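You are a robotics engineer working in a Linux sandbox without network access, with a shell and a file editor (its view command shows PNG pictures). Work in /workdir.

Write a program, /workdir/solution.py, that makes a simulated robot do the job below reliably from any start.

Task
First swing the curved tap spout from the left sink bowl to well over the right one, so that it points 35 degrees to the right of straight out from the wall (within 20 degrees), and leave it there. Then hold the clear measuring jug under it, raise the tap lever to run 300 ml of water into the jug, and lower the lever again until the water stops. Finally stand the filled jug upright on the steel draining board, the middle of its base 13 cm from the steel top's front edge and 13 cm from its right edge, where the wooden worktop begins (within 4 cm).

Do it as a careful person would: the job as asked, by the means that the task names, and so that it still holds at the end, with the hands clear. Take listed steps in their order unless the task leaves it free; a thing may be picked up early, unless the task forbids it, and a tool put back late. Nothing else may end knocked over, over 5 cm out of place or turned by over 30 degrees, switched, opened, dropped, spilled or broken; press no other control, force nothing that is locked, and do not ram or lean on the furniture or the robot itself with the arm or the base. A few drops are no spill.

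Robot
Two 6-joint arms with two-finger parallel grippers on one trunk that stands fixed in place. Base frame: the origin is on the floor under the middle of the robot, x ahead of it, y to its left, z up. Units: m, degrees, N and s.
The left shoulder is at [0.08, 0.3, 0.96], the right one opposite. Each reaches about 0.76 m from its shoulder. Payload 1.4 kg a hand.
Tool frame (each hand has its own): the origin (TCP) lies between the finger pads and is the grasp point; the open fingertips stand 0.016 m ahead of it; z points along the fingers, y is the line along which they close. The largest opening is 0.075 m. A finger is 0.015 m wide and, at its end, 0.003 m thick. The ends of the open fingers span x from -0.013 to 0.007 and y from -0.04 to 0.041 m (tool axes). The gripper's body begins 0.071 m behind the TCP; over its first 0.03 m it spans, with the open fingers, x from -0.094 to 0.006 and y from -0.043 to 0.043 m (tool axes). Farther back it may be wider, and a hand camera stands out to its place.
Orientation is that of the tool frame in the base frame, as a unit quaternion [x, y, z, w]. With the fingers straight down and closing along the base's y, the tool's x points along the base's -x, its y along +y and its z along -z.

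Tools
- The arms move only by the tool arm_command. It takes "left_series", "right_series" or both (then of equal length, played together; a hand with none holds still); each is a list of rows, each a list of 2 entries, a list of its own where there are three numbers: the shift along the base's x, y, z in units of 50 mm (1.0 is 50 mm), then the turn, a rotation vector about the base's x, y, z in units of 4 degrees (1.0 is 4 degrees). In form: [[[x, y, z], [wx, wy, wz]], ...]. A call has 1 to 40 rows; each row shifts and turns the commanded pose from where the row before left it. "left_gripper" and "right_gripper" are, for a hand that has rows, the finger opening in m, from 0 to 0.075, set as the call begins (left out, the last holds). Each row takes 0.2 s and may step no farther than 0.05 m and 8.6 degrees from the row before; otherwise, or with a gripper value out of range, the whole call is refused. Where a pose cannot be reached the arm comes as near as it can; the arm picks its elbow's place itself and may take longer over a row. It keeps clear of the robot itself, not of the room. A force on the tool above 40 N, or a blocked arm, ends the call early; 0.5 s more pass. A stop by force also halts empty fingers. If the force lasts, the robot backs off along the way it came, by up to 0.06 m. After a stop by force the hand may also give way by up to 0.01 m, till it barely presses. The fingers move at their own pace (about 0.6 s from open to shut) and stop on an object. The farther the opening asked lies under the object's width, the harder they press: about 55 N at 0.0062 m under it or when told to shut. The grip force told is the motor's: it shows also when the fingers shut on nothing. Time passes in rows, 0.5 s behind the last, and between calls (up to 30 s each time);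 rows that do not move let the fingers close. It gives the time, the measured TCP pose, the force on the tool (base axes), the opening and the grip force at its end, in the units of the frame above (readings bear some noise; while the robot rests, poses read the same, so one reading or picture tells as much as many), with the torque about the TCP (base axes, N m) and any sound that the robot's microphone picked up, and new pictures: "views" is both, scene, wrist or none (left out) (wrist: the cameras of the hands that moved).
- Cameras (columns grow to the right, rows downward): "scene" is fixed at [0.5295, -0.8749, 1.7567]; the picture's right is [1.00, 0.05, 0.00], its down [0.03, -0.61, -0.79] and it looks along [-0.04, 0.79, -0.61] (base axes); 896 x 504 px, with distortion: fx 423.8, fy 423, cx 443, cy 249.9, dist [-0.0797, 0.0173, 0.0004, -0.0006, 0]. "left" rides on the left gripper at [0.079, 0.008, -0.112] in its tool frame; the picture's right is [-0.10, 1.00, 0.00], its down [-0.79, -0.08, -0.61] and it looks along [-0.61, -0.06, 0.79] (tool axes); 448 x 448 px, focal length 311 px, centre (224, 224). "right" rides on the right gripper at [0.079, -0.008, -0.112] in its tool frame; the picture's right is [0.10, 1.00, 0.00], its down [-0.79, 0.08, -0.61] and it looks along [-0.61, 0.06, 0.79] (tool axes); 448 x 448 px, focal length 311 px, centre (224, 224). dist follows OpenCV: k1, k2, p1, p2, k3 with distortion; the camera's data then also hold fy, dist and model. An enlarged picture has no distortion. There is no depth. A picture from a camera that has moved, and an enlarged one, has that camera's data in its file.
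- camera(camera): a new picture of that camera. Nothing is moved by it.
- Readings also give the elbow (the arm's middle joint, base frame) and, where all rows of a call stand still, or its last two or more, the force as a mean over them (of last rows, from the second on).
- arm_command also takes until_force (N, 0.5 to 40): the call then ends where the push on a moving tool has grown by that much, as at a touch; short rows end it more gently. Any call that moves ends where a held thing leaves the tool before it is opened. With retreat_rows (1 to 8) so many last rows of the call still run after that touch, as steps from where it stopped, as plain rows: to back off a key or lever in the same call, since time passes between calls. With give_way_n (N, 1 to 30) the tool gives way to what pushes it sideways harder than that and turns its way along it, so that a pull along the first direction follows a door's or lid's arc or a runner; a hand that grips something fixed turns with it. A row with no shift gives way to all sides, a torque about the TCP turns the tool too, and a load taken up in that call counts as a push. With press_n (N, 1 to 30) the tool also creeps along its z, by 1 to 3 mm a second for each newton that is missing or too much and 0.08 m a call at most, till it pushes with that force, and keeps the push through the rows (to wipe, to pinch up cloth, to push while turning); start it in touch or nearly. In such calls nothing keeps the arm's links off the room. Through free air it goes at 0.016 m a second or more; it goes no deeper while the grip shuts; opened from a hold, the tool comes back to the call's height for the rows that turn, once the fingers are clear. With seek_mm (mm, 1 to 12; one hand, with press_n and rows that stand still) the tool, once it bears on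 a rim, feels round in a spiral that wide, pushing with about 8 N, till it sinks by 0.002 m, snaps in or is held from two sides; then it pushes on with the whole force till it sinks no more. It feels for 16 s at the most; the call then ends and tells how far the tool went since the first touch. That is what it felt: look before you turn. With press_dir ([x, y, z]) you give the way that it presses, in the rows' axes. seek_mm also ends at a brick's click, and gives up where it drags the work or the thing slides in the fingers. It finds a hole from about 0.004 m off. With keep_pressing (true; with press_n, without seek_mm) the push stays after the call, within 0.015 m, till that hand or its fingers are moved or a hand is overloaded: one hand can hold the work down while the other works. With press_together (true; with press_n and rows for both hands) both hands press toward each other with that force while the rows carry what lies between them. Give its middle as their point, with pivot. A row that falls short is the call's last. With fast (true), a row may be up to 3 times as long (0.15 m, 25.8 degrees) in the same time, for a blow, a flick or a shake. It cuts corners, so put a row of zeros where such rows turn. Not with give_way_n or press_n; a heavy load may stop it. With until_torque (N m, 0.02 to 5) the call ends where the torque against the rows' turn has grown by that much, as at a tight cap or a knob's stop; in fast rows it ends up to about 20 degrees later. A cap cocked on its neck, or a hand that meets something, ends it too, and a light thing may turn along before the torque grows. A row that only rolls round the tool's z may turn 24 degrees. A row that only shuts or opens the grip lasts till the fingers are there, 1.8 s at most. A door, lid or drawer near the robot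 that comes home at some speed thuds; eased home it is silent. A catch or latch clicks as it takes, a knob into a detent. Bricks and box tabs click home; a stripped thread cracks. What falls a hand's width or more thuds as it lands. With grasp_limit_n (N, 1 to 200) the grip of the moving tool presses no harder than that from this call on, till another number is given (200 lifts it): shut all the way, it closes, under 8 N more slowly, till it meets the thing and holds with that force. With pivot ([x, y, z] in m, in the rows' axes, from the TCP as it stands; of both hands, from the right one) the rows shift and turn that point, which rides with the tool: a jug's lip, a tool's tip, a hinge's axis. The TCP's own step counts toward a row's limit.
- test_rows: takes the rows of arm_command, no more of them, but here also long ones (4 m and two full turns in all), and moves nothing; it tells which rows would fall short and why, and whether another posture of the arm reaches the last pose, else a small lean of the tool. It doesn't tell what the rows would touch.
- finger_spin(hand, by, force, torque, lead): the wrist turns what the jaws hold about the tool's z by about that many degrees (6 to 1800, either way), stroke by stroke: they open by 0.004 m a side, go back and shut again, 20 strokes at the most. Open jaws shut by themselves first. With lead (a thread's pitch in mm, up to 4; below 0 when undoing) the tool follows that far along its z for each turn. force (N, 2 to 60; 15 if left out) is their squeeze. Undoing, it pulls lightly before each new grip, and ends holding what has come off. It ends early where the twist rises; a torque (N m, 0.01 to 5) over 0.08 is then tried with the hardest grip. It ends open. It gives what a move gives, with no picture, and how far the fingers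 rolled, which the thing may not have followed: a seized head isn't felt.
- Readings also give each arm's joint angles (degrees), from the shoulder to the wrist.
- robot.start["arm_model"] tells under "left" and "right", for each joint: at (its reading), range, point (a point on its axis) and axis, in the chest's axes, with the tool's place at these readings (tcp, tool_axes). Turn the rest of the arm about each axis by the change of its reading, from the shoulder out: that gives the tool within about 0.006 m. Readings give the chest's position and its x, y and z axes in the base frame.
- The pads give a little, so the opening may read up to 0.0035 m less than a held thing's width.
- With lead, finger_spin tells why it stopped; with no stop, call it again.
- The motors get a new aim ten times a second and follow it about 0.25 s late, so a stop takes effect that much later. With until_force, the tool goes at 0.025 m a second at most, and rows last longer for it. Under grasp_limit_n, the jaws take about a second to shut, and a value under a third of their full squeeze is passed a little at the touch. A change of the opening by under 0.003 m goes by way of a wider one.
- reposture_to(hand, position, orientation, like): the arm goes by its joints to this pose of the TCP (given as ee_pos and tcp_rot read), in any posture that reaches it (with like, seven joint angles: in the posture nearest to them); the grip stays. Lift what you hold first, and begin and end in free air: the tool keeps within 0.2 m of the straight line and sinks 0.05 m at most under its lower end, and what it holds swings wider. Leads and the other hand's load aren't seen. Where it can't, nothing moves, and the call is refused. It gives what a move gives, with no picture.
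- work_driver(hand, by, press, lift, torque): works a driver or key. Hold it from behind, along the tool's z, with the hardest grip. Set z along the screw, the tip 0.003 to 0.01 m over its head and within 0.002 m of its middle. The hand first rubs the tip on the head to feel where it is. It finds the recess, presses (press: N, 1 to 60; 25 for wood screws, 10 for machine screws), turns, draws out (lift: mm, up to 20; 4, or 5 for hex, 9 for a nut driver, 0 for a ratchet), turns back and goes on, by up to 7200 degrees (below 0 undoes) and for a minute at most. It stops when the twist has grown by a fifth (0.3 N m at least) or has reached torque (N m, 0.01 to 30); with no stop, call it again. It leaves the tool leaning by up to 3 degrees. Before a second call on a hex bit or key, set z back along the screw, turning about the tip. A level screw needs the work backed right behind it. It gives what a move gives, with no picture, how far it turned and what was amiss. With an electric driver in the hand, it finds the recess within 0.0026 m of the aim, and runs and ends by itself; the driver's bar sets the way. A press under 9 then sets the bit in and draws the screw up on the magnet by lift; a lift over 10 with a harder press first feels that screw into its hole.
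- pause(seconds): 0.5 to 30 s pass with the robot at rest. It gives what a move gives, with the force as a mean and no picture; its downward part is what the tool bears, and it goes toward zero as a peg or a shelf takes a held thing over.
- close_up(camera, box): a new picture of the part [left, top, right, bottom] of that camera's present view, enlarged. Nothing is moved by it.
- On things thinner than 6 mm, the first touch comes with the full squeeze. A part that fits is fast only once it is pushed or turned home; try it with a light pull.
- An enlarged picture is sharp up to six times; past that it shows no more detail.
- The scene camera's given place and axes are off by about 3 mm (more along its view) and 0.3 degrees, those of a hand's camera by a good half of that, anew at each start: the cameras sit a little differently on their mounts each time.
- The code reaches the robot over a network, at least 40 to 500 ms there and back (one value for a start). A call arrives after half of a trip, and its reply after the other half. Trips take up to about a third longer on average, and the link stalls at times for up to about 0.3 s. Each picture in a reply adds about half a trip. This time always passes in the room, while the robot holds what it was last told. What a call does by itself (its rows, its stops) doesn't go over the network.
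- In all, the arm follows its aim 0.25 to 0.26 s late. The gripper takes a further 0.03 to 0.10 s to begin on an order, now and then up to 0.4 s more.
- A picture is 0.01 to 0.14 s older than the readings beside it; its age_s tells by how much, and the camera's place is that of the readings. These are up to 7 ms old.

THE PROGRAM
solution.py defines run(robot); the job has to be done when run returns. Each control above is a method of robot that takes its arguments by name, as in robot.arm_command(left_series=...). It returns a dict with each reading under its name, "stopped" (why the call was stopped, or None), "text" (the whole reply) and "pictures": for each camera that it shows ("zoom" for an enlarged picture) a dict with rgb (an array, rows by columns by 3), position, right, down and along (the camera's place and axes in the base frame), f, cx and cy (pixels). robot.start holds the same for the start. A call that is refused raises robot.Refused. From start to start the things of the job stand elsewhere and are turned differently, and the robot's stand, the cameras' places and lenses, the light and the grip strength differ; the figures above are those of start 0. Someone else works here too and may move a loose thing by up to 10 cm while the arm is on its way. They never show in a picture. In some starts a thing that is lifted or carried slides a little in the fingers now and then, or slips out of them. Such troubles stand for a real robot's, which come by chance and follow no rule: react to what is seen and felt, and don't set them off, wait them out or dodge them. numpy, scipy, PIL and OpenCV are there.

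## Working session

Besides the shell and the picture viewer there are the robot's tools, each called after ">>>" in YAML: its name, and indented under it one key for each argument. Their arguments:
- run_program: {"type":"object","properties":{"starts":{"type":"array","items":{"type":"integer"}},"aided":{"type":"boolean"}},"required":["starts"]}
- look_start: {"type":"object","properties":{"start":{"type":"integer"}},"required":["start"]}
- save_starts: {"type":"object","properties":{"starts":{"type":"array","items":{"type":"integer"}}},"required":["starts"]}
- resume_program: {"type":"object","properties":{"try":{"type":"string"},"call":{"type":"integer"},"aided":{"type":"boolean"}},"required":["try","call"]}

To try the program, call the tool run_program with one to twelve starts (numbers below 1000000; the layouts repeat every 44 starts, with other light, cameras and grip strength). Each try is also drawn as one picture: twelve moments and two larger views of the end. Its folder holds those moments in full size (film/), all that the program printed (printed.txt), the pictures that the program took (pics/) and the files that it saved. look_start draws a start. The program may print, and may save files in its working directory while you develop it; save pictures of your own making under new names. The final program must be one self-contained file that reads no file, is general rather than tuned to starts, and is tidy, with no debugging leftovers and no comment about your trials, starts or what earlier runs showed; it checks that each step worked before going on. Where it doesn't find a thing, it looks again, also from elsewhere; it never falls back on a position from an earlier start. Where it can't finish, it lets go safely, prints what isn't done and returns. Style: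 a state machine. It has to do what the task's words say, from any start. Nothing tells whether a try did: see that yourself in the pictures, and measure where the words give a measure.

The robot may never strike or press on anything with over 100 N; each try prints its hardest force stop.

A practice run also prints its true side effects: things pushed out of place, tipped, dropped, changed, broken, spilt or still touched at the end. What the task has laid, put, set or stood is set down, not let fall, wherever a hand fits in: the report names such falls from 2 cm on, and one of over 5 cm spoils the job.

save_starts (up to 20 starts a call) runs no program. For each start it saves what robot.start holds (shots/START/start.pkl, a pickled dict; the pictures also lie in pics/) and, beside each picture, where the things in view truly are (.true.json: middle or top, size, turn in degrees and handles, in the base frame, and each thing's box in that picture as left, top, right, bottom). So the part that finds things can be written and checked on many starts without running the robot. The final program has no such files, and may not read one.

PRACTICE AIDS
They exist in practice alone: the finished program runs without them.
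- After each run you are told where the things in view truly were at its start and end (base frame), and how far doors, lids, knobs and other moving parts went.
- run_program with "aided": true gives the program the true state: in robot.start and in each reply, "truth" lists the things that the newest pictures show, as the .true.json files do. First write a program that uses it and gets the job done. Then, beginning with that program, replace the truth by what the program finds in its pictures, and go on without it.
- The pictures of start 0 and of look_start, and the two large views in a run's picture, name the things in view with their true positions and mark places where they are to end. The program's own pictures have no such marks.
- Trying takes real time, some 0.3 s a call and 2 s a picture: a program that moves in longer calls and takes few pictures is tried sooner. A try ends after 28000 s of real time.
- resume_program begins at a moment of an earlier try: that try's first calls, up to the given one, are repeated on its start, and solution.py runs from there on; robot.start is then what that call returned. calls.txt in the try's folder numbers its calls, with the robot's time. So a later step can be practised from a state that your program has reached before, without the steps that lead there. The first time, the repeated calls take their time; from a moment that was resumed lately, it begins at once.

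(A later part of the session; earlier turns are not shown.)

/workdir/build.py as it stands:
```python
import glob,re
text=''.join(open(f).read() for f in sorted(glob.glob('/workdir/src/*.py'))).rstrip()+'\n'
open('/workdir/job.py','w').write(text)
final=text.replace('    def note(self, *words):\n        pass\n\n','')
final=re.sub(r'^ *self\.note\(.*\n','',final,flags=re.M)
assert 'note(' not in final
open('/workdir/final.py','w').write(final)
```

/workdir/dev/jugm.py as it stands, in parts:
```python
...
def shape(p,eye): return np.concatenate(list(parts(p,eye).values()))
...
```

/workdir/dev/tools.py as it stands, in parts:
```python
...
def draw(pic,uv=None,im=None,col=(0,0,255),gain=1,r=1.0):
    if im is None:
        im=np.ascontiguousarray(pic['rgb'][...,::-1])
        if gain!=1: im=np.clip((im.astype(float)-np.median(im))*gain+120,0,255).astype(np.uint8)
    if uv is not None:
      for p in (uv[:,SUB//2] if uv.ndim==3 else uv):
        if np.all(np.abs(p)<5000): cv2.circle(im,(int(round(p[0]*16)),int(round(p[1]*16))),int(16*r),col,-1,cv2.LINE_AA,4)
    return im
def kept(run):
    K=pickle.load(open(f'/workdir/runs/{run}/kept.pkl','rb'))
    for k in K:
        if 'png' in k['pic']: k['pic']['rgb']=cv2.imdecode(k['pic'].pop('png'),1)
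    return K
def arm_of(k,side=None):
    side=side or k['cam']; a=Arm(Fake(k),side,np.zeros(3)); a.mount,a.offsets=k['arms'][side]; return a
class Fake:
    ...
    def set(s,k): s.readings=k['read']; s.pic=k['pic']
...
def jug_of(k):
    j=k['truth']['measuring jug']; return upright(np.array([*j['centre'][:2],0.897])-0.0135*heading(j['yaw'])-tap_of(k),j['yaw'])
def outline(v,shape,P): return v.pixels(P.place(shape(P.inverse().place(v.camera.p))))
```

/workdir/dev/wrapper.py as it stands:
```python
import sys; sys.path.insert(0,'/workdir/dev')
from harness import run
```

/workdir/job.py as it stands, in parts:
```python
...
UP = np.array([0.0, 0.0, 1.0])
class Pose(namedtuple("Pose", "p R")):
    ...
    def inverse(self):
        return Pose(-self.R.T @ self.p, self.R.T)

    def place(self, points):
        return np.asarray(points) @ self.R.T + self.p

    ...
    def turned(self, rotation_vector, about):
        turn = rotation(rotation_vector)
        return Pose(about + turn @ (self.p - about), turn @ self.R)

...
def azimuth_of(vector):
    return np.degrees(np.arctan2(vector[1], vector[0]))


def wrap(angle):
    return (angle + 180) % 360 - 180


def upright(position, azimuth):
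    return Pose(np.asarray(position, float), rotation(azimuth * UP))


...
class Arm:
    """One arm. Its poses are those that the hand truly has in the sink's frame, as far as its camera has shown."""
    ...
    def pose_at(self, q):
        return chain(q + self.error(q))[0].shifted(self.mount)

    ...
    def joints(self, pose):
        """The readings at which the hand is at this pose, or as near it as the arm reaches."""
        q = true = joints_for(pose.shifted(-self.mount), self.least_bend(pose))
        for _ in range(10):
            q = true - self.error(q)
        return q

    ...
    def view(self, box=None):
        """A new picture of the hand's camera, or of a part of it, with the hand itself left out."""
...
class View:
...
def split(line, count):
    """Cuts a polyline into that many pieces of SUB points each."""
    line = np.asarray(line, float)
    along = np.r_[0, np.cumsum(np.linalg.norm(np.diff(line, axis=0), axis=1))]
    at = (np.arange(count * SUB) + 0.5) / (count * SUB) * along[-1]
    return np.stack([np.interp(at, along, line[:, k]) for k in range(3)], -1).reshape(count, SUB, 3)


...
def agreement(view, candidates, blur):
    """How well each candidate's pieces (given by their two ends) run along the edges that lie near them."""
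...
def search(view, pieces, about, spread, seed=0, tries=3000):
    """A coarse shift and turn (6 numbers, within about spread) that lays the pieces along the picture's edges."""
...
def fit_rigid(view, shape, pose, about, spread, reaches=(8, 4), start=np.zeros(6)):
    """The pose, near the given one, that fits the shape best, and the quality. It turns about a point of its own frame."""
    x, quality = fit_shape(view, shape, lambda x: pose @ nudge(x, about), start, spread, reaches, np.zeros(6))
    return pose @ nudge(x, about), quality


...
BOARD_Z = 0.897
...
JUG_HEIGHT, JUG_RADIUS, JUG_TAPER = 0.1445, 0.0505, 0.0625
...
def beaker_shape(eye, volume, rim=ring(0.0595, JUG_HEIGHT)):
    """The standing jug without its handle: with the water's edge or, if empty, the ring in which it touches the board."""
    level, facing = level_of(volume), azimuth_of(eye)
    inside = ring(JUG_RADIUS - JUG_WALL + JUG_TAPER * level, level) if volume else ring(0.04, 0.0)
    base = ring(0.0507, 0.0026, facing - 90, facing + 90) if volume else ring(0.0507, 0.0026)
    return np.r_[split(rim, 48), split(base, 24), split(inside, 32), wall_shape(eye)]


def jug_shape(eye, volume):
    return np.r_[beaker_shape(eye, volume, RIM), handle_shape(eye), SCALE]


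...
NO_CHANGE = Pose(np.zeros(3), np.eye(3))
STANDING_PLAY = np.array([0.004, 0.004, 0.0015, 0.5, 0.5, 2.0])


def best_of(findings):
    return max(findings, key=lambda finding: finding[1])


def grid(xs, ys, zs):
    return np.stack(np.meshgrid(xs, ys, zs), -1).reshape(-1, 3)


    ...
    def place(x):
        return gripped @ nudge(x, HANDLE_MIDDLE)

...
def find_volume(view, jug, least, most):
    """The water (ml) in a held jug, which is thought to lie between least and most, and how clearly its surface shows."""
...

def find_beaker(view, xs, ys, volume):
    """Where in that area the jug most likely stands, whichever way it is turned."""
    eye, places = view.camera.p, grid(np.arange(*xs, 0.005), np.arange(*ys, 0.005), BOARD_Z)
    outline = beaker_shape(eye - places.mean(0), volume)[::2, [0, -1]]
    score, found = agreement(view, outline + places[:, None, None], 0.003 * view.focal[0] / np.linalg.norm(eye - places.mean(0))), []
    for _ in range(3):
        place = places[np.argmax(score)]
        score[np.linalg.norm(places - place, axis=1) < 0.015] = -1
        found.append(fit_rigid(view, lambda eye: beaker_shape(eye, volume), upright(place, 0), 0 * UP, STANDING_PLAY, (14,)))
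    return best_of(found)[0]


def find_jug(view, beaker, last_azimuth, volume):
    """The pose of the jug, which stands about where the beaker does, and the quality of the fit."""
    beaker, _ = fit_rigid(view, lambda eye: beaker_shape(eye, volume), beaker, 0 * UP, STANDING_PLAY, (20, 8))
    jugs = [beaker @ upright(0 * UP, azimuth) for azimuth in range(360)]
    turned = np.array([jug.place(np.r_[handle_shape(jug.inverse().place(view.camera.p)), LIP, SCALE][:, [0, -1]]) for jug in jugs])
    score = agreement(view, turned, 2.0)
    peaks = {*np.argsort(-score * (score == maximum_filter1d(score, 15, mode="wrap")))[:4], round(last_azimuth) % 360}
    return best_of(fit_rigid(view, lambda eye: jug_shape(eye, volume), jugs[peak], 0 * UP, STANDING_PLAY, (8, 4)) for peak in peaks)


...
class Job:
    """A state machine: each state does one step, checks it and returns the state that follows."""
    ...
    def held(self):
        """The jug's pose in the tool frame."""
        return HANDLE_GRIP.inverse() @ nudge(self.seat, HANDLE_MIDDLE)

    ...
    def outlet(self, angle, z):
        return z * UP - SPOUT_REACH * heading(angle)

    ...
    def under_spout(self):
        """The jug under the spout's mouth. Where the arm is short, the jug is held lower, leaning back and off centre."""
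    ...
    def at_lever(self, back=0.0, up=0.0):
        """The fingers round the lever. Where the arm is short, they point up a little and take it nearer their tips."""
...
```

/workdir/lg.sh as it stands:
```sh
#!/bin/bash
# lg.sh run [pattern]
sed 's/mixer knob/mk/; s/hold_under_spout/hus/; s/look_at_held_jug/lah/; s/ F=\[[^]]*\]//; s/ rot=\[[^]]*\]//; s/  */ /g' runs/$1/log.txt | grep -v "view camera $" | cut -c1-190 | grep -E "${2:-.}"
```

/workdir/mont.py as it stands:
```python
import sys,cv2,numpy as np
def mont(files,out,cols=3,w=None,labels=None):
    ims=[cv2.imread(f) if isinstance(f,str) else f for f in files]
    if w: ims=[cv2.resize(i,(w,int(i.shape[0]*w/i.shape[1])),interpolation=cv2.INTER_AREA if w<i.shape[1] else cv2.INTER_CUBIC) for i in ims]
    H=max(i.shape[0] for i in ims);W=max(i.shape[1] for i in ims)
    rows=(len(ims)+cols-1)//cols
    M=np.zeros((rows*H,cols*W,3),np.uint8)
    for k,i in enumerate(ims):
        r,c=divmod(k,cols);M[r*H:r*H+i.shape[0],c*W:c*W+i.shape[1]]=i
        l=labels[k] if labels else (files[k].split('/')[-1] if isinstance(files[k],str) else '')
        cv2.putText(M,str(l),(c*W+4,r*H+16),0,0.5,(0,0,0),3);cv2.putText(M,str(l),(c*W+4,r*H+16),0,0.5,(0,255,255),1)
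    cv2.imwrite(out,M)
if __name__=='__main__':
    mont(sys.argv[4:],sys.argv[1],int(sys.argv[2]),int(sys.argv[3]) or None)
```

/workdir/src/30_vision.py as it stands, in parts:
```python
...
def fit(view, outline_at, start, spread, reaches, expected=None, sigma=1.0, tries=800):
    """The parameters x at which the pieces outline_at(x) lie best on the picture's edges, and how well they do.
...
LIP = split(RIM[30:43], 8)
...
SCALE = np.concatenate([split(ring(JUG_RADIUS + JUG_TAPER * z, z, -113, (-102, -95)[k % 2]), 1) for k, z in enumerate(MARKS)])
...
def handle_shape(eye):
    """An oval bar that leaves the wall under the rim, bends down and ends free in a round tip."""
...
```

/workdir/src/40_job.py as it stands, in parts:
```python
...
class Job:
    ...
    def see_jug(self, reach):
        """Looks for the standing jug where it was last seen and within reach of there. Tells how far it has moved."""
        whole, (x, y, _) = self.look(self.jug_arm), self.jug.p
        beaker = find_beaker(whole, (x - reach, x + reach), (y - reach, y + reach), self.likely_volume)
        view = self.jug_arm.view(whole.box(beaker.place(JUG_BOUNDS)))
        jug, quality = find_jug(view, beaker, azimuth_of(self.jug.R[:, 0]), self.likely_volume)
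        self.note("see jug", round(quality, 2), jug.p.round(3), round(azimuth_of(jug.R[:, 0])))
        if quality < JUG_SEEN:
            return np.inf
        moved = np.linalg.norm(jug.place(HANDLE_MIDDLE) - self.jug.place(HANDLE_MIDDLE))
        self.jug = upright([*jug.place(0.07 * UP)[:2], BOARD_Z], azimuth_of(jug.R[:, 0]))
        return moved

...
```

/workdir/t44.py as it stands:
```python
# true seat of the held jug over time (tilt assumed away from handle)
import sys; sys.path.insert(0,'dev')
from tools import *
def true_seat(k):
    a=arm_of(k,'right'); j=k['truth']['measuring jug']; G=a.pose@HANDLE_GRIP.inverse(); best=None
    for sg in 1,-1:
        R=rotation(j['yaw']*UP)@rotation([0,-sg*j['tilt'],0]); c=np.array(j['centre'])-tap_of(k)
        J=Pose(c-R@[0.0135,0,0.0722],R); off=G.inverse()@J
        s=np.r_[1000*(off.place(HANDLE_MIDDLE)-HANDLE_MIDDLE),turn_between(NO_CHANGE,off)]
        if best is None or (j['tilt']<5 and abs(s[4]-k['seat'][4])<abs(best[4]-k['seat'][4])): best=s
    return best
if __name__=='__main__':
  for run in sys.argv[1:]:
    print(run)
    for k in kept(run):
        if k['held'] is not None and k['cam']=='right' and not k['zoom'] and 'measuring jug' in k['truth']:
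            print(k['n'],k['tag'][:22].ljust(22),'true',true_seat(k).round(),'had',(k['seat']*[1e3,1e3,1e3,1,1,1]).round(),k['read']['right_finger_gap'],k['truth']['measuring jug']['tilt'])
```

View /workdir/runs/038_start102/film.png

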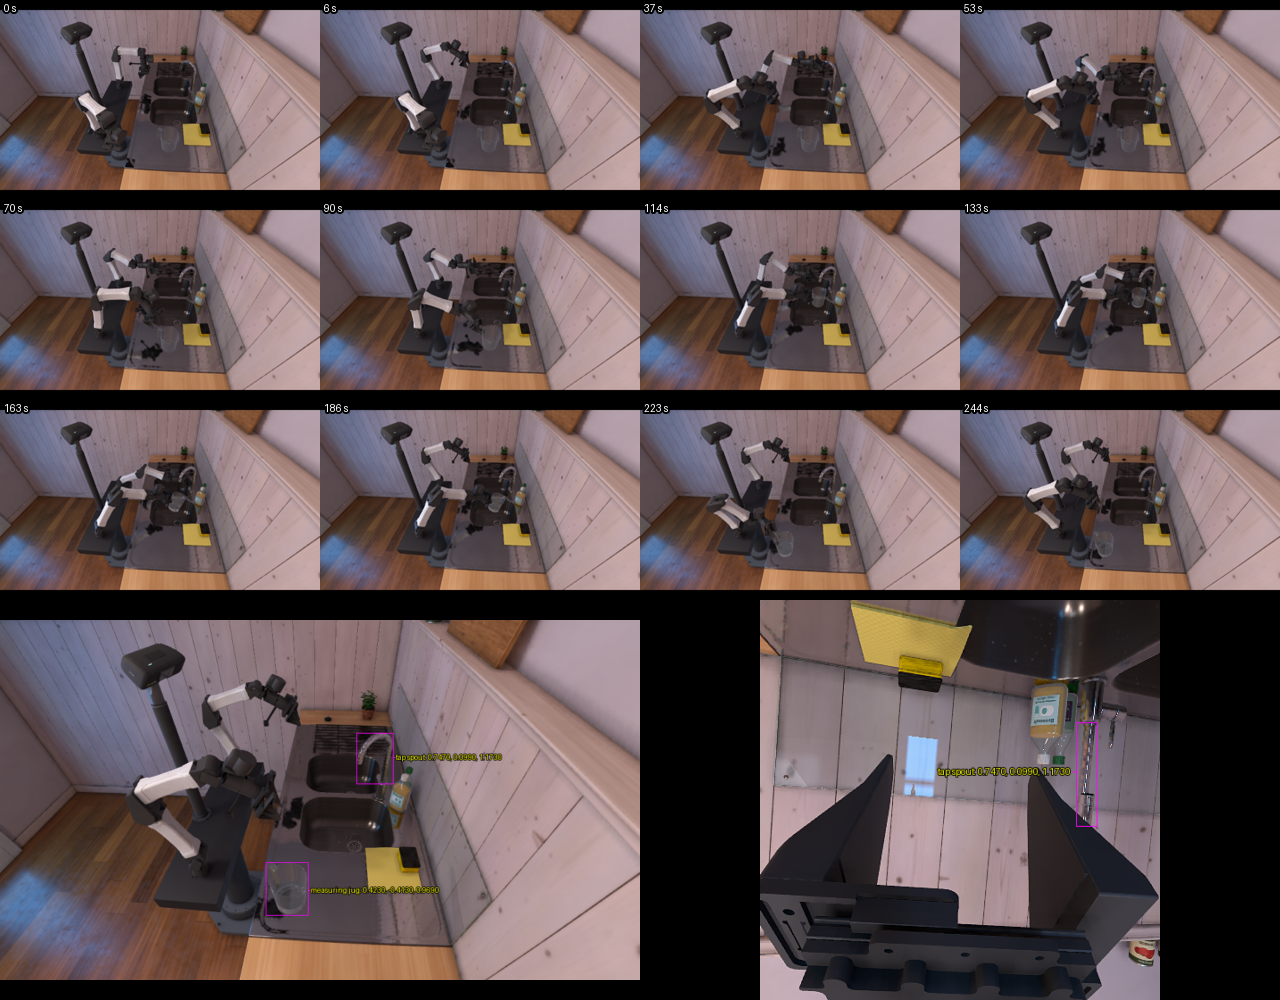

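```bash
cd /workdir && python3 -c "
import cv2,numpy as np
d='runs/038_start102/pics/'
ims=[cv2.resize(cv2.imread(d+n+'.png'),(448,448)) for n in ['069_right','070_zoom','074_right','086_right','092_right','105_zoom']]
cv2.imwrite('v/a.png',np.vstack([np.hstack(ims[:3]),np.hstack(ims[3:])]))"
```

```text
(no output)
```

View /workdir/v/a.png

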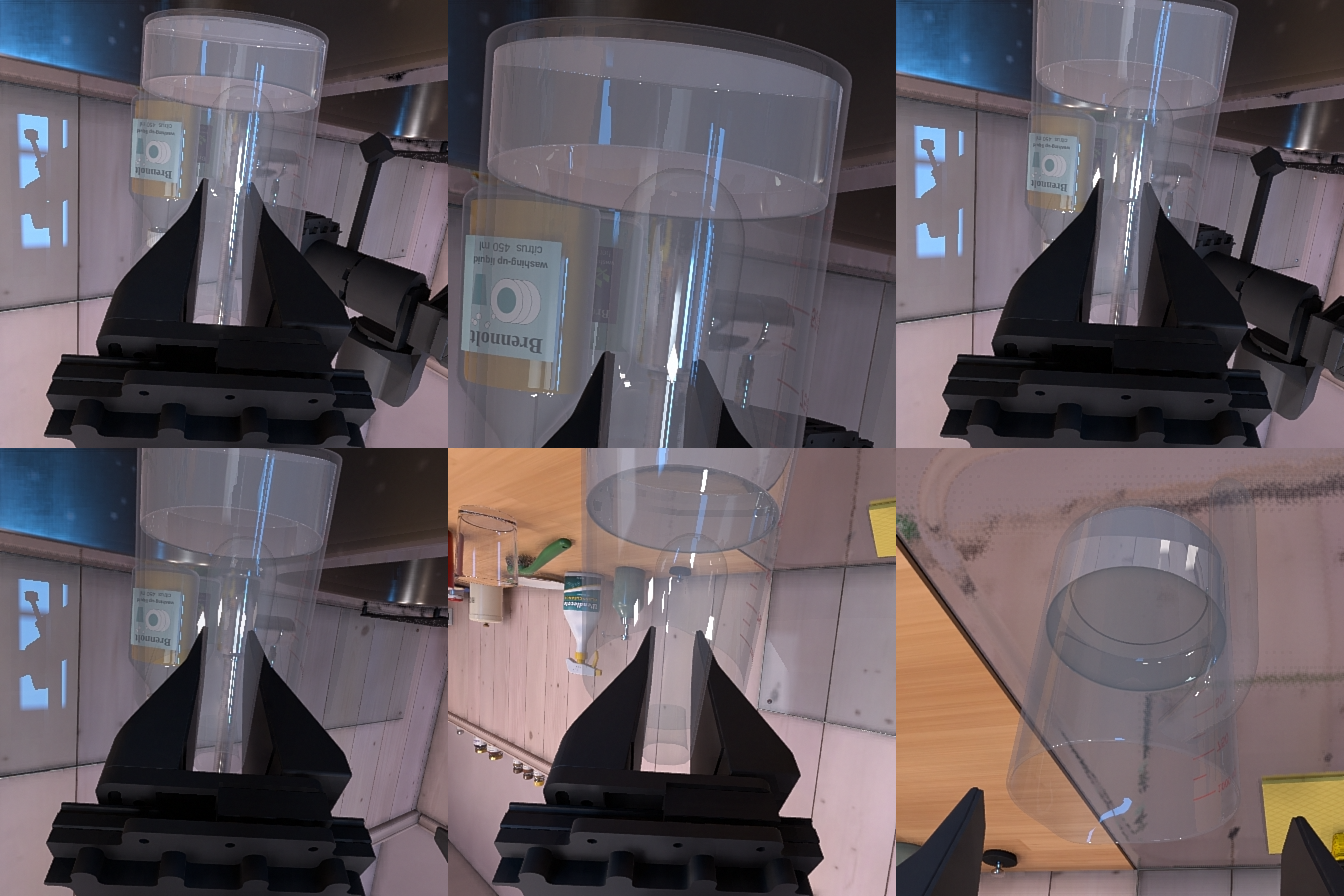

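```bash
cd /workdir && cp dev/wrapper.py solution.py && cat t43.py | head -40; cat t45.py | head -30
```

```text
import sys; sys.path.insert(0,'dev')
from tools import *
run=sys.argv[1]; ns=[int(a) for a in sys.argv[2:]]
K={k['n']:k for k in kept(run)}
ims=[]
for n in ns:
    k=K[n]; a=arm_of(k); v=a.view([0]*4 if k['zoom'] else None)
    im=draw(k['pic'],outline(v,lambda e:held_shape(e,False),a.pose@k['held']) if k['held'] is not None else None,r=0.8)
    im=cv2.resize(im,(448,448)); cv2.putText(im,str(n),(5,20),0,.6,(0,255,255),2); ims.append(im)
    j=k['truth']['measuring jug']; print(n,{a:b for a,b in j.items() if a not in('box','name','handles')}, k['read']['right_finger_force'],k['read']['right_finger_gap'])
while len(ims)%3: ims.append(0*ims[0])
cv2.imwrite('v/a.png',np.vstack([np.hstack(ims[i:i+3]) for i in range(0,len(ims),3)]))
# dataset of held views
import sys; sys.path.insert(0,'dev')
from tools import *
from t44 import true_seat
def one(run):
    out=[]; wet=False
    for k in kept(run):
        wet=wet or k['tag'].startswith('fill')
        if k['held'] is not None and k['cam']=='right' and 'measuring jug' in k['truth']:
            a=arm_of(k); v=a.view([0]*4 if k['zoom'] else None); v.tone=v.tone.astype(np.float16)
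            out.append(dict(run=run,n=k['n'],tag=k['tag'].split('/')[0],zoom=k['zoom'],view=v,gripped=a.pose@HANDLE_GRIP.inverse(),seat=k['seat'],true=true_seat(k),wet=wet,tilt=k['truth']['measuring jug']['tilt']))
    return out
if __name__=='__main__':
    old=pickle.load(open('dev/held.pkl','rb')) if os.path.exists('dev/held.pkl') else []
    runs=[r for r in sorted(os.listdir('runs')) if any(r.startswith(a) for a in sys.argv[1:]) and r not in {d['run'] for d in old}]
    D=old+sum(Pool(2).map(one,runs),[]); pickle.dump(D,open('dev/held.pkl','wb')); print(len(D))
```

```bash
cd /workdir && cat dev/tools.py | head -60; cat > t47.py <<'EOF'
# water in the standing jug vs last held reading
import sys,re; sys.path.insert(0,'dev')
from tools import *
def one(run):
    K=kept(run); out=[]
    for k in K:
        if k['zoom'] and k['tag'].startswith('inspect_jug') and k['volume'] and k['volume']>50:
            a=arm_of(k); v=a.view([0]*4); j=k['truth']['measuring jug']
            r=[]
            for guess in (k['volume'],k['volume']-35,k['volume']+35):
                jug,q=find_jug(v,k['jug'],azimuth_of(k['jug'].R[:,0]),guess)
                vol,c=find_volume(v,jug,guess-80,guess+80)
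                jug,q=find_jug(v,jug,azimuth_of(jug.R[:,0]),vol)
                vol2,c=find_volume(v,jug,vol-30,vol+30)
                r.append(f'{vol:.0f},{vol2:.0f} c{c:.2f} q{q:.2f}')
            out.append(f"{run} #{k['n']} held {k['volume']:.0f}: "+' | '.join(r))
    return out
runs=[r for r in sorted(os.listdir('runs')) if any(r.startswith(a) for a in sys.argv[1:])]
for o in Pool(2).map(one,runs): print(*o,sep='\n')
EOF
time python3 t47.py 035 036 037
```

```text
import os; os.environ['OMP_NUM_THREADS']='1'; os.environ['OPENBLAS_NUM_THREADS']='1'
import sys; sys.path.insert(0,'/workdir')
from job import *
from mont import mont
import pickle,glob,time
from multiprocessing import Pool
cv2.setNumThreads(1)
np.set_printoptions(suppress=True,linewidth=200)
def draw(pic,uv=None,im=None,col=(0,0,255),gain=1,r=1.0):
    if im is None:
        im=np.ascontiguousarray(pic['rgb'][...,::-1])
        if gain!=1: im=np.clip((im.astype(float)-np.median(im))*gain+120,0,255).astype(np.uint8)
    if uv is not None:
      for p in (uv[:,SUB//2] if uv.ndim==3 else uv):
        if np.all(np.abs(p)<5000): cv2.circle(im,(int(round(p[0]*16)),int(round(p[1]*16))),int(16*r),col,-1,cv2.LINE_AA,4)
    return im
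def kept(run):
    K=pickle.load(open(f'/workdir/runs/{run}/kept.pkl','rb'))
    for k in K:
        if 'png' in k['pic']: k['pic']['rgb']=cv2.imdecode(k['pic'].pop('png'),1)
    return K
def arm_of(k,side=None):
    side=side or k['cam']; a=Arm(Fake(k),side,np.zeros(3)); a.mount,a.offsets=k['arms'][side]; return a
class Fake:
    def __init__(s,k): s.set(k); s.arms=[]
    def set(s,k): s.readings=k['read']; s.pic=k['pic']
    def call(s,*a,**k): return {'pictures':{'left':s.pic,'right':s.pic,'zoom':s.pic}}
def tap_of(k): return np.array(k['truth']['tap spout']['pivot'])*[1,1,0]
def jug_of(k):
    j=k['truth']['measuring jug']; return upright(np.array([*j['centre'][:2],0.897])-0.0135*heading(j['yaw'])-tap_of(k),j['yaw'])
def outline(v,shape,P): return v.pixels(P.place(shape(P.inverse().place(v.camera.p))))
035_start12 #108 held 303: 296,292 c0.61 q0.18 | 276,282 c0.60 q0.18 | 291,289 c0.60 q0.18
035_start27 #118 held 303: 303,304 c0.66 q0.19 | 276,279 c0.65 q0.19 | 284,284 c0.64 q0.20
035_start28 #94 held 301: 302,302 c0.69 q0.23 | 273,278 c0.68 q0.22 | 307,305 c0.69 q0.22
035_start29 #106 held 300: 299,299 c0.68 q0.19 | 274,277 c0.67 q0.19 | 310,306 c0.67 q0.19
035_start30 #74 held 298: 297,297 c0.71 q0.22 | 270,275 c0.68 q0.22 | 305,301 c0.70 q0.23
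035_start31 #103 held 302: 303,303 c0.65 q0.21 | 272,275 c0.62 q0.18 | 308,307 c0.64 q0.21
035_start32 #127 held 304: 305,306 c0.70 q0.21 | 276,281 c0.70 q0.21 | 314,311 c0.69 q0.21
035_start33 #116 held 304: 307,307 c0.62 q0.20 | 279,285 c0.62 q0.20 | 314,312 c0.61 q0.20
036_start10 #102 held 305: 304,304 c0.67 q0.20 | 277,280 c0.68 q0.20 | 313,308 c0.66 q0.20
036_start11 #89 held 301: 301,301 c0.68 q0.24 | 271,276 c0.68 q0.22 | 306,304 c0.68 q0.23
036_start19 #104 held 290: 293,293 c0.66 q0.22 | 262,266 c0.66 q0.19 | 301,298 c0.65 q0.22
036_start2 #75 held 304: 303,303 c0.68 q0.19 | 274,277 c0.67 q0.19 | 280,280 c0.65 q0.19
036_start3 #101 held 295: 297,297 c0.67 q0.21 | 266,271 c0.67 q0.20 | 303,302 c0.66 q0.21
036_start4 #90 held 304: 303,303 c0.69 q0.19 | 274,277 c0.71 q0.19 | 279,278 c0.71 q0.19
036_start7 #74 held 301: 303,303 c0.68 q0.21 | 274,279 c0.69 q0.21 | 311,307 c0.68 q0.20
036_start8 #74 held 299: 300,300 c0.67 q0.21 | 272,276 c0.64 q0.22 | 317,309 c0.66 q0.19
037_start34 #88 held 294: 294,294 c0.67 q0.23 | 264,269 c0.67 q0.21 | 304,299 c0.67 q0.21
037_start35 #106 held 302: 302,302 c0.62 q0.18 | 275,280 c0.62 q0.19 | 282,280 c0.62 q0.19
037_start36 #106 held 298: 298,298 c0.65 q0.21 | 270,270 c0.64 q0.20 | 317,314 c0.56 q0.18
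037_start37 #102 held 297: 297,297 c0.64 q0.17 | 269,274 c0.65 q0.17 | 322,319 c0.55 q0.14
037_start38 #74 held 296: 296,296 c0.68 q0.21 | 268,271 c0.64 q0.21 | 276,275 c0.65 q0.22
037_start39 #91 held 300: 302,302 c0.64 q0.21 | 272,278 c0.65 q0.20 | 308,306 c0.63 q0.21
037_start40 #92 held 293: 295,297 c0.69 q0.22 | 265,267 c0.69 q0.21 | 301,300 c0.69 q0.22
037_start41 #86 held 300: 300,301 c0.66 q0.20 | 270,276 c0.67 q0.19 | 330,324 c0.63 q0.16
037_start42 #104 held 298: 299,299 c0.68 q0.22 | 269,275 c0.66 q0.21 | 304,302 c0.68 q0.22

real	2m20.818s
user	4m18.875s
sys	0m7.235s
```

```bash
cd /workdir && cat > t48.py <<'EOF'
import sys,re; sys.path.insert(0,'dev')
from tools import *
offs={'left':{},'right':{}}
for f in sorted(glob.glob('runs/0[23]*/log.txt')):
    for l in open(f):
        m=re.search(r'> look (\w+) \S+ \[[^]]*\] \[[^]]*\] \[([^]]*)\]',l)
        if m: offs[m[1]][f.split('start')[1][:-8]]=np.array(m[2].split(),float)
for s in offs:
    a=np.array(list(offs[s].values())); print(s,len(a),a.mean(0).round(1),a.std(0).round(1),np.sort(a[:,0]))
class L: arms=[]; readings={f'{s}_{k}':v for s in('left','right') for k,v in dict(ee_pos=[0.3,0.3 if s=='left' else -0.3,1.03],tcp_rot=[0,1,0,0]).items()}
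class R: start={}
for y0 in .077,.128,.178,.228,.328:
    row=[];row2=[]
    for j4 in range(0,-11,-1):
        J=Job(R); J.tap_arm,J.jug_arm=(Arm(L,s,np.array([.79,y0,0])) for s in('left','right'))
        for a in J.tap_arm,J.jug_arm: a.offsets=np.array([0,0,0,j4,0,0.])
        try: J.at_lever(); row.append('ok')
        except Trouble: row.append('--')
        J.spout=35; J.seat=np.array([-0.0045,0,0,0,0,0]); a=J.jug_arm
        P=a.pose_at(a.joints(J.under_spout()@J.held.inverse()))@J.held
        row2.append(round(1000*np.hypot(*(P.place(JUG_HEIGHT*UP)-J.outlet(35,0))[:2])))
    print(y0,*row,'|',*row2)
EOF
python3 t48.py
```

```text
left 44 [ 0.3  0.3 -0.5] [2.4 1.1 2.4] [-7.7 -4.9 -3.8 -2.5 -2.3 -2.3 -2.  -1.9 -1.6 -1.  -0.9 -0.7 -0.7 -0.6 -0.5 -0.4  0.1  0.1  0.1  0.2  0.3  0.6  0.6  0.7  0.9  1.   1.2  1.2  1.3  1.3  1.4  1.4  1.6  1.9  2.   2.8  2.8  3.   3.1
  3.1  3.3  3.7  3.8  5.4]
right 44 [ 0.1 -0.3 -0.2] [2.7 1.  2.3] [-5.3 -5.3 -4.5 -4.4 -4.2 -3.2 -3.  -2.9 -2.7 -2.6 -1.9 -1.7 -1.1 -0.8 -0.7 -0.7 -0.4 -0.4 -0.3 -0.2 -0.1  0.2  0.2  1.   1.2  1.3  1.4  1.4  1.6  1.6  1.7  1.8  1.9  2.1  2.1  2.3  2.5  2.7  2.9
  3.5  4.   4.1  5.1  5.2]
0.077 ok ok ok ok ok ok ok -- -- -- -- | 6 6 6 6 6 6 6 6 6 6 6
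0.128 ok ok ok ok ok ok ok ok -- -- -- | 6 6 6 6 6 6 6 6 6 6 6
0.178 ok ok ok ok ok ok ok ok ok -- -- | 6 6 6 6 6 6 6 6 6 6 6
0.228 ok ok ok ok ok ok ok ok ok -- -- | 6 6 6 6 6 6 6 9 14 20 22
0.328 ok ok ok ok ok ok ok ok -- -- -- | 24 26 28 30 32 34 38 42 47 53 60
```

```bash
cd /workdir && ./lg.sh 036_start3 | sed -n 26,62p; cat > t49.py <<'EOF'
import sys; sys.path.insert(0,'dev')
from tools import *
ims=[]
for arg in sys.argv[1:]:
    run,n=arg.split(':'); K={k['n']:k for k in kept(run)}
    for m in int(n)-1,int(n):
        k=K[m]; a=arm_of(k); v=a.view([0]*4 if k['zoom'] else None)
        im=cv2.resize(draw(k['pic'],outline(v,lambda e:jug_shape(e,0),jug_of(k)) if 'measuring jug' in k['truth'] and not k['zoom'] else None,r=0.7),(400,400)); cv2.putText(im,f'{run[4:]} {m}',(5,20),0,.6,(0,255,255),2); ims.append(im)
while len(ims)%4: ims.append(0*ims[0])
cv2.imwrite('v/a.png',np.vstack([np.hstack(ims[i:i+4]) for i in range(0,len(ims),4)]))
EOF
python3 t49.py 036_start3:30 037_start41:24 031_start23:24 035_start33:24
```

```text
#18 seek_jug/scene_view close_up TRUE jug [-0.294 -0.547] yaw 50.0 tilt 0 foot 0.897 spout 35.8 lever 0.0 mk 0.0
 > scene jug [-0.293 -0.549 0.896]
#19 t=67.9 inspect_jug/swing r at=[-0.442 -0.489 1.13 ] err=[0 1 0] dq=[-0.5 0.6 -0.4 -0.1] gap=0.0751 
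#20 inspect_jug/see_jug/look/view camera TRUE jug [-0.294 -0.547] yaw 50.0 tilt 0 foot 0.897 spout 35.8 lever 0.0 mk 0.0
 > look right 0.31 [ 6. -2. -1.] [ 0.2 -0.2 0.4]
#21 inspect_jug/see_jug/view close_up TRUE jug [-0.294 -0.547] yaw 50.0 tilt 0 foot 0.897 spout 35.8 lever 0.0 mk 0.0
 > see jug 0.23 [-0.295 -0.548 0.896] 49
 > turn 83 [-0.27 -0.53 0.897] 131 dip 32
#22 t=79.9 turn_jug/swing r at=[-0.363 -0.508 1.088] err=[-3 0 -1] dq=[-0.8 1.1 -0.5 0.5] gap=0.0552 
#23 turn_jug/see_jug/look/view camera TRUE jug [-0.251 -0.589] yaw 48.0 tilt 0 foot 0.897 spout 35.8 lever 0.0 mk 0.0
 > look right 0.38 [-1. -3. 2.] [-0.1 0.3 -0.2]
#24 turn_jug/see_jug/view close_up TRUE jug [-0.251 -0.589] yaw 48.0 tilt 0 foot 0.897 spout 35.8 lever 0.0 mk 0.0
 > see jug 0.13 [-0.257 -0.588 0.898] 50
#25 t=86.9 inspect_jug/swing r at=[-0.4 -0.524 1.125] err=[ 1 0 -5] dq=[ 0.6 0.1 0.1 -0.4] gap=0.0748 
#26 inspect_jug/see_jug/look/view camera TRUE jug [-0.251 -0.589] yaw 48.0 tilt 0 foot 0.897 spout 35.8 lever 0.0 mk 0.0
 > look right 0.25 [-1. 2. 4.] [ 0.8 -0.3 0.1]
#27 inspect_jug/see_jug/view close_up TRUE jug [-0.251 -0.589] yaw 48.0 tilt 0 foot 0.897 spout 35.8 lever 0.0 mk 0.0
 > see jug 0.21 [-0.255 -0.588 0.901] 49
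 > turn 83 [-0.27 -0.53 0.897] 132 dip 32
#28 t=97.6 turn_jug/swing r at=[-0.321 -0.547 1.091] err=[-2 0 2] dq=[-0.5 0.2 -0. 0.4] gap=0.0549 
#29 turn_jug/see_jug/look/view camera TRUE jug [-0.251 -0.589] yaw 48.0 tilt 0 foot 0.897 spout 35.8 lever 0.0 mk 0.0
 > look right 0.35 [-1. -0. -1.] [-0.2 0.4 -0.1]
#30 turn_jug/see_jug/view close_up TRUE jug [-0.251 -0.589] yaw 48.0 tilt 0 foot 0.897 spout 35.8 lever 0.0 mk 0.0
 > see jug 0.13 [-0.292 -0.596 0.895] 177
#31 t=104.7 inspect_jug/swing r at=[-0.432 -0.527 1.128] err=[ 4 -2 -2] dq=[ 0.4 0.1 -0.8 -0.2] gap=0.0748 
#32 inspect_jug/see_jug/look/view camera TRUE jug [-0.251 -0.589] yaw 48.0 tilt 0 foot 0.897 spout 35.8 lever 0.0 mk 0.0
 > look right 0.27 [ 2. -1. -2.] [-0.3 -0.1 0.1]
#33 inspect_jug/see_jug/view close_up TRUE jug [-0.251 -0.589] yaw 48.0 tilt 0 foot 0.897 spout 35.8 lever 0.0 mk 0.0
 > see jug 0.21 [-0.253 -0.59 0.898] 50
 > turn 82 [-0.27 -0.53 0.897] 132 dip 32
#34 t=114.3 turn_jug/swing r at=[-0.32 -0.549 1.09 ] err=[-3 1 1] dq=[-0.6 0.5 0.1 0.4] gap=0.0551 
#35 turn_jug/see_jug/look/view camera TRUE jug [-0.251 -0.589] yaw 48.0 tilt 0 foot 0.897 spout 35.8 lever 0.0 mk 0.0
 > look right 0.36 [-1. 1. 0.] [-0.1 0.1 -0.2]
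#36 turn_jug/see_jug/view close_up TRUE jug [-0.251 -0.589] yaw 48.0 tilt 0 foot 0.897 spout 35.8 lever 0.0 mk 0.0
 > see jug 0.2 [-0.253 -0.586 0.897] 52
#37 t=119.7 turn_jug/glide r at=[-0.309 -0.597 1.066] err=[ 0 1 -3] dq=[ 0. 0.7 -0.5 -0.4] gap=0.0551 
#38 t=122.5 turn_jug/glide r at=[-0.308 -0.599 1.025] err=[ 1 -1 -4] dq=[ 0.5 0.2 -0.4 -0.4] gap=0.0551 
```

View /workdir/v/a.png

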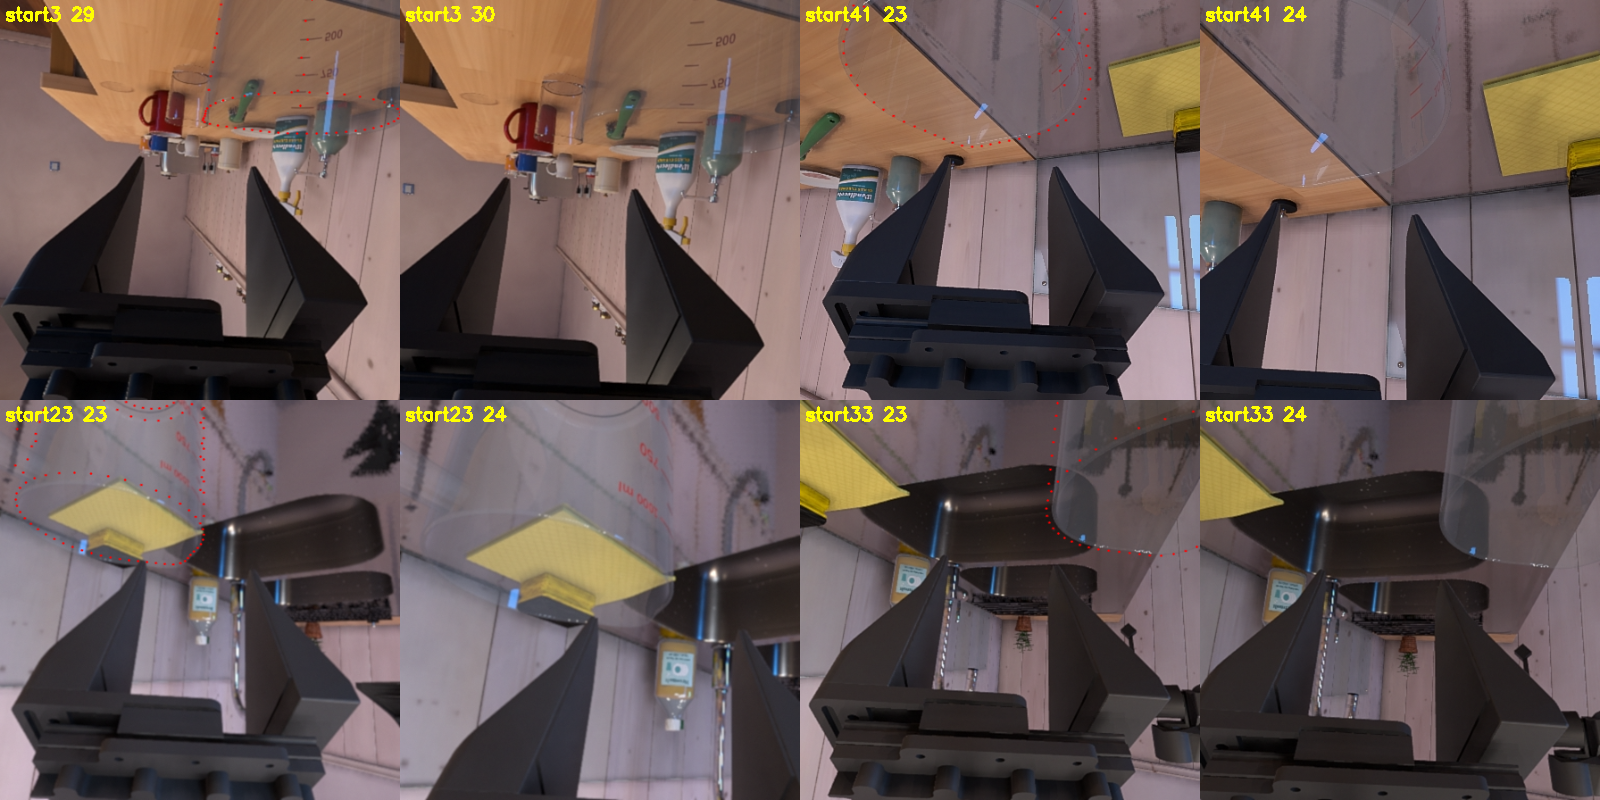

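```bash
cd /workdir && cat > t50.py <<'EOF'
# replay see_jug on stored picture pairs
import sys,re; sys.path.insert(0,'dev')
from tools import *
import job
def data(run):
    K=kept(run); out=[]
    for a,b in zip(K,K[1:]):
        if 'see_jug' in b['tag'] and b['zoom'] and not a['zoom'] and 'measuring jug' in b['truth']:
            arm=arm_of(b); arm.link.set(a); w=arm.view(); arm.link.set(b); z=arm.view([0]*4)
            out.append((run,b['n'],b['tag'].split('/')[0],w,z,b['jug'],b['volume'] or 0,jug_of(b)))
    return out
def one(run):
    out=[]
    for run,n,tag,w,z,prior,vol,true in data(run):
        if not re.search(TAG,tag): continue
        reach=0.12 if tag=='inspect_jug' else 0.05; x,y,_=prior.p
        b=find_beaker(w,(x-reach,x+reach),(y-reach,y+reach),vol)
        jug,q=find_jug(z,b,azimuth_of(prior.R[:,0]),vol)
        e=1000*np.linalg.norm((jug.place(0.07*UP)-true.p)[:2]); dy=wrap(azimuth_of(jug.R[:,0])-azimuth_of(true.R[:,0]))
        out.append((run,n,tag,q,e,dy,1000*np.linalg.norm((prior.p-true.p)[:2])))
    return out
TAG=sys.argv[1]
runs=[r for r in sorted(os.listdir('runs')) if any(r.startswith(a) for a in sys.argv[2:]) and os.path.exists(f'runs/{r}/kept.pkl')]
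R=sum(Pool(2).map(one,runs),[])
for r in R:
    if r[3]<.15 or r[4]>7 or abs(r[5])>5: print('%s #%d %s q%.2f e%.0f y%.0f prior%.0f'%r)
a=np.array([r[3:] for r in R]); print(len(R),np.median(np.abs(a),0).round(2))
EOF
python3 t50.py turn 031 033 034 035 036 037
python3 - <<'EOF'
s=open('/workdir/src/30_vision.py').read()
old=s[s.index('def find_beaker'):s.index('def find_jug')]
new='''def find_beaker(view, xs, ys, volume):
    """Where in that area the jug most likely stands, whichever way it is turned."""
    places = grid(np.arange(*xs, 0.005), np.arange(*ys, 0.005), BOARD_Z)
    starts = [np.array([np.mean(xs), np.mean(ys), BOARD_Z])]
    eye = view.camera.p - starts[0]
    outlines = beaker_shape(eye, volume)[::2, [0, -1]] + places[:, None, None]
    score = agreement(view, outlines, 0.003 * view.focal[0] / np.linalg.norm(eye))
    for _ in range(3):
        starts.append(places[np.argmax(score)])
        score[np.linalg.norm(places - starts[-1], axis=1) < 0.015] = -1
    return best_of(fit_standing(view, beaker_shape, volume, upright(start, 0), (14,)) for start in starts)[0]


'''
s=s.replace(old,new)
s=s.replace('''def find_beaker(''','''def fit_standing(view, shape, volume, jug, reaches):
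    play = np.array([0.004, 0.004, 0.0015, 0.5, 0.5, 2.0])
    return fit_rigid(view, lambda eye: shape(eye, volume), jug, 0 * UP, play, reaches)


def find_beaker(''')
s=s.replace("STANDING_PLAY = np.array([0.004, 0.004, 0.0015, 0.5, 0.5, 2.0])\n","")
s=s.replace("fit_rigid(view, lambda eye: beaker_shape(eye, volume), beaker, 0 * UP, STANDING_PLAY, (20, 8))","fit_standing(view, beaker_shape, volume, beaker, (20, 8))")
s=s.replace("fit_rigid(view, lambda eye: jug_shape(eye, volume), jugs[peak], 0 * UP, STANDING_PLAY, (8, 4))","fit_standing(view, jug_shape, volume, jugs[peak], (8, 4))")
open('/workdir/src/30_vision.py','w').write(s)
EOF
python3 build.py; echo; python3 t50.py turn 031 033 034 035 036 037
```

```text
031_start12 #24 turn_jug q0.09 e49 y-117 prior4
031_start12 #30 turn_jug q0.07 e42 y-127 prior7
031_start21 #38 turn_jug q0.09 e154 y172 prior98
031_start23 #24 turn_jug q0.13 e34 y-22 prior3
031_start23 #30 turn_jug q0.12 e31 y75 prior2
035_start33 #24 turn_jug q0.11 e74 y-27 prior63
036_start3 #24 turn_jug q0.13 e4 y2 prior61
036_start3 #30 turn_jug q0.13 e41 y129 prior4
037_start36 #24 turn_jug q0.15 e0 y-0 prior2
037_start41 #24 turn_jug q0.14 e72 y-10 prior91
47 [0.2  2.31 0.87 2.03]

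031_start21 #38 turn_jug q0.09 e154 y172 prior98
031_start23 #24 turn_jug q0.13 e34 y-22 prior3
031_start23 #30 turn_jug q0.12 e31 y75 prior2
035_start33 #24 turn_jug q0.11 e74 y-27 prior63
036_start3 #24 turn_jug q0.13 e4 y2 prior61
036_start3 #30 turn_jug q0.13 e41 y129 prior4
037_start36 #24 turn_jug q0.15 e0 y-0 prior2
037_start41 #24 turn_jug q0.14 e72 y-10 prior91
47 [0.2  2.31 0.81 2.03]
```

```bash
cd /workdir && python3 - <<'EOF'
s=open('/workdir/src/30_vision.py').read()
old=s[s.index('def find_jug'):]
new='''def find_jug(view, beaker, last_seen, volume):
    """The pose of the jug, which stands about where the beaker does or as it was last seen, and the quality of the fit."""
    beaker, _ = fit_standing(view, beaker_shape, volume, beaker, (20, 8))
    jugs = [beaker @ upright(0 * UP, azimuth) for azimuth in range(360)]
    eyes = [jug.inverse().place(view.camera.p) for jug in jugs]
    turned = [jug.place(np.r_[handle_shape(eye), LIP, SCALE][:, [0, -1]]) for jug, eye in zip(jugs, eyes)]
    score = agreement(view, np.array(turned), 2.0)
    peaks = np.argsort(-score * (score == maximum_filter1d(score, 15, mode="wrap")))[:4]
    starts = [jugs[azimuth] for azimuth in {*peaks, round(azimuth_of(last_seen.R[:, 0])) % 360}]
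    fits = [fit_standing(view, jug_shape, volume, jug, (8, 4)) for jug in starts]
    return best_of([*fits, fit_standing(view, jug_shape, volume, last_seen, (16, 5))])
'''
s=s.replace(old,new)
open('/workdir/src/30_vision.py','w').write(s)
s=open('/workdir/src/40_job.py').read()
s=s.replace("find_jug(view, beaker, azimuth_of(self.jug.R[:, 0]), self.likely_volume)","find_jug(view, beaker, self.jug, self.likely_volume)")
open('/workdir/src/40_job.py','w').write(s)
EOF
sed -i 's/find_jug(z,b,azimuth_of(prior.R\[:,0\]),vol)/find_jug(z,b,prior,vol)/' t50.py; python3 build.py; time python3 t50.py . 031 033 034 035 036 037
```

```text
031_start12 #21 inspect_jug q0.13 e4 y-1 prior3
031_start12 #27 inspect_jug q0.13 e6 y-0 prior4
031_start12 #50 take_jug q0.21 e2 y180 prior2
031_start21 #21 inspect_jug q0.12 e2 y-0 prior3
031_start21 #26 inspect_jug q0.13 e2 y-1 prior3
031_start21 #29 inspect_jug q0.06 e127 y18 prior187
031_start21 #32 inspect_jug q0.13 e3 y0 prior38
031_start21 #35 inspect_jug q0.13 e3 y-1 prior3
031_start21 #38 turn_jug q0.09 e154 y172 prior98
031_start23 #24 turn_jug q0.15 e1 y1 prior3
031_start23 #30 turn_jug q0.14 e1 y-1 prior2
031_start23 #51 take_jug q0.08 e120 y-70 prior74
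031_start27 #38 take_jug q0.21 e1 y175 prior1
035_start27 #52 take_jug q0.10 e76 y-128 prior74
035_start33 #24 turn_jug q0.11 e74 y-27 prior63
036_start3 #24 turn_jug q0.13 e4 y2 prior61
036_start3 #30 turn_jug q0.15 e5 y-0 prior4
037_start36 #21 inspect_jug q0.13 e2 y-1 prior2
037_start36 #24 turn_jug q0.15 e0 y-0 prior2
037_start41 #24 turn_jug q0.14 e72 y-10 prior91
217 [0.21 1.69 0.4  2.18]
real	3m39.188s
user	7m10.254s
sys	0m0.965s
```

```bash
cd /workdir && head -c 120 solution.py && python3 build.py && grep -n "last_seen" job.py | head -5; ./lg.sh 031_start12 'TRUE|see jug|> turn' | sed -n '/^#4[5-9]/,/^#5[6-9]/p' | cut -c1-130 | head -14; echo; ./lg.sh 031_start27 'TRUE|see jug|> turn' | sed -n '/^#3[3-9]/,/^#4[4-9]/p' | cut -c1-130 | head -14
```

```text
import sys; sys.path.insert(0,'/workdir/dev')
from harness import run
721:def find_jug(view, beaker, last_seen, volume):
729:    starts = [jugs[azimuth] for azimuth in {*peaks, round(azimuth_of(last_seen.R[:, 0])) % 360}]
731:    return best_of([*fits, fit_standing(view, jug_shape, volume, last_seen, (16, 5))])
#46 inspect_jug/see_jug/look/view camera TRUE jug [-0.328 -0.535] yaw 164.0 tilt 0 foot 0.897 spout 34.2 lever 0.0 mk 0.0
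#47 inspect_jug/see_jug/view close_up TRUE jug [-0.328 -0.535] yaw 164.0 tilt 0 foot 0.897 spout 34.2 lever 0.0 mk 0.0
 > see jug 0.2 [-0.329 -0.534 0.899] 165
#49 take_jug/see_jug/look/view camera TRUE jug [-0.328 -0.535] yaw 164.0 tilt 0 foot 0.897 spout 34.2 lever 0.0 mk 0.0
#50 take_jug/see_jug/view close_up TRUE jug [-0.328 -0.535] yaw 164.0 tilt 0 foot 0.897 spout 34.2 lever 0.0 mk 0.0
 > see jug 0.21 [-0.329 -0.533 0.898] -16
#52 inspect_jug/see_jug/look/view camera TRUE jug [-0.328 -0.535] yaw 164.0 tilt 0 foot 0.897 spout 34.2 lever 0.0 mk 0.0
#53 inspect_jug/see_jug/view close_up TRUE jug [-0.328 -0.535] yaw 164.0 tilt 0 foot 0.897 spout 34.2 lever 0.0 mk 0.0
 > see jug 0.21 [-0.328 -0.535 0.898] 165
#55 take_jug/see_jug/look/view camera TRUE jug [-0.328 -0.535] yaw 164.0 tilt 0 foot 0.897 spout 34.2 lever 0.0 mk 0.0
#56 take_jug/see_jug/view close_up TRUE jug [-0.328 -0.535] yaw 164.0 tilt 0 foot 0.897 spout 34.2 lever 0.0 mk 0.0

#34 inspect_jug/see_jug/look/view camera TRUE jug [-0.272 -0.532] yaw 165.0 tilt 0 foot 0.897 spout 33.9 lever 0.0 mk 0.0
#35 inspect_jug/see_jug/view close_up TRUE jug [-0.272 -0.532] yaw 165.0 tilt 0 foot 0.897 spout 33.9 lever 0.0 mk 0.0
 > see jug 0.21 [-0.271 -0.532 0.897] 166
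#37 take_jug/see_jug/look/view camera TRUE jug [-0.272 -0.532] yaw 165.0 tilt 0 foot 0.897 spout 33.9 lever 0.0 mk 0.0
#38 take_jug/see_jug/view close_up TRUE jug [-0.272 -0.532] yaw 165.0 tilt 0 foot 0.897 spout 33.9 lever 0.0 mk 0.0
 > see jug 0.21 [-0.273 -0.532 0.898] -20
#40 inspect_jug/see_jug/look/view camera TRUE jug [-0.272 -0.532] yaw 165.0 tilt 0 foot 0.897 spout 33.9 lever 0.0 mk 0.0
#41 inspect_jug/see_jug/view close_up TRUE jug [-0.272 -0.532] yaw 165.0 tilt 0 foot 0.897 spout 33.9 lever 0.0 mk 0.0
 > see jug 0.21 [-0.27 -0.533 0.896] 166
#43 take_jug/see_jug/look/view camera TRUE jug [-0.272 -0.532] yaw 165.0 tilt 0 foot 0.897 spout 33.9 lever 0.0 mk 0.0
#44 take_jug/see_jug/view close_up TRUE jug [-0.272 -0.532] yaw 165.0 tilt 0 foot 0.897 spout 33.9 lever 0.0 mk 0.0
```

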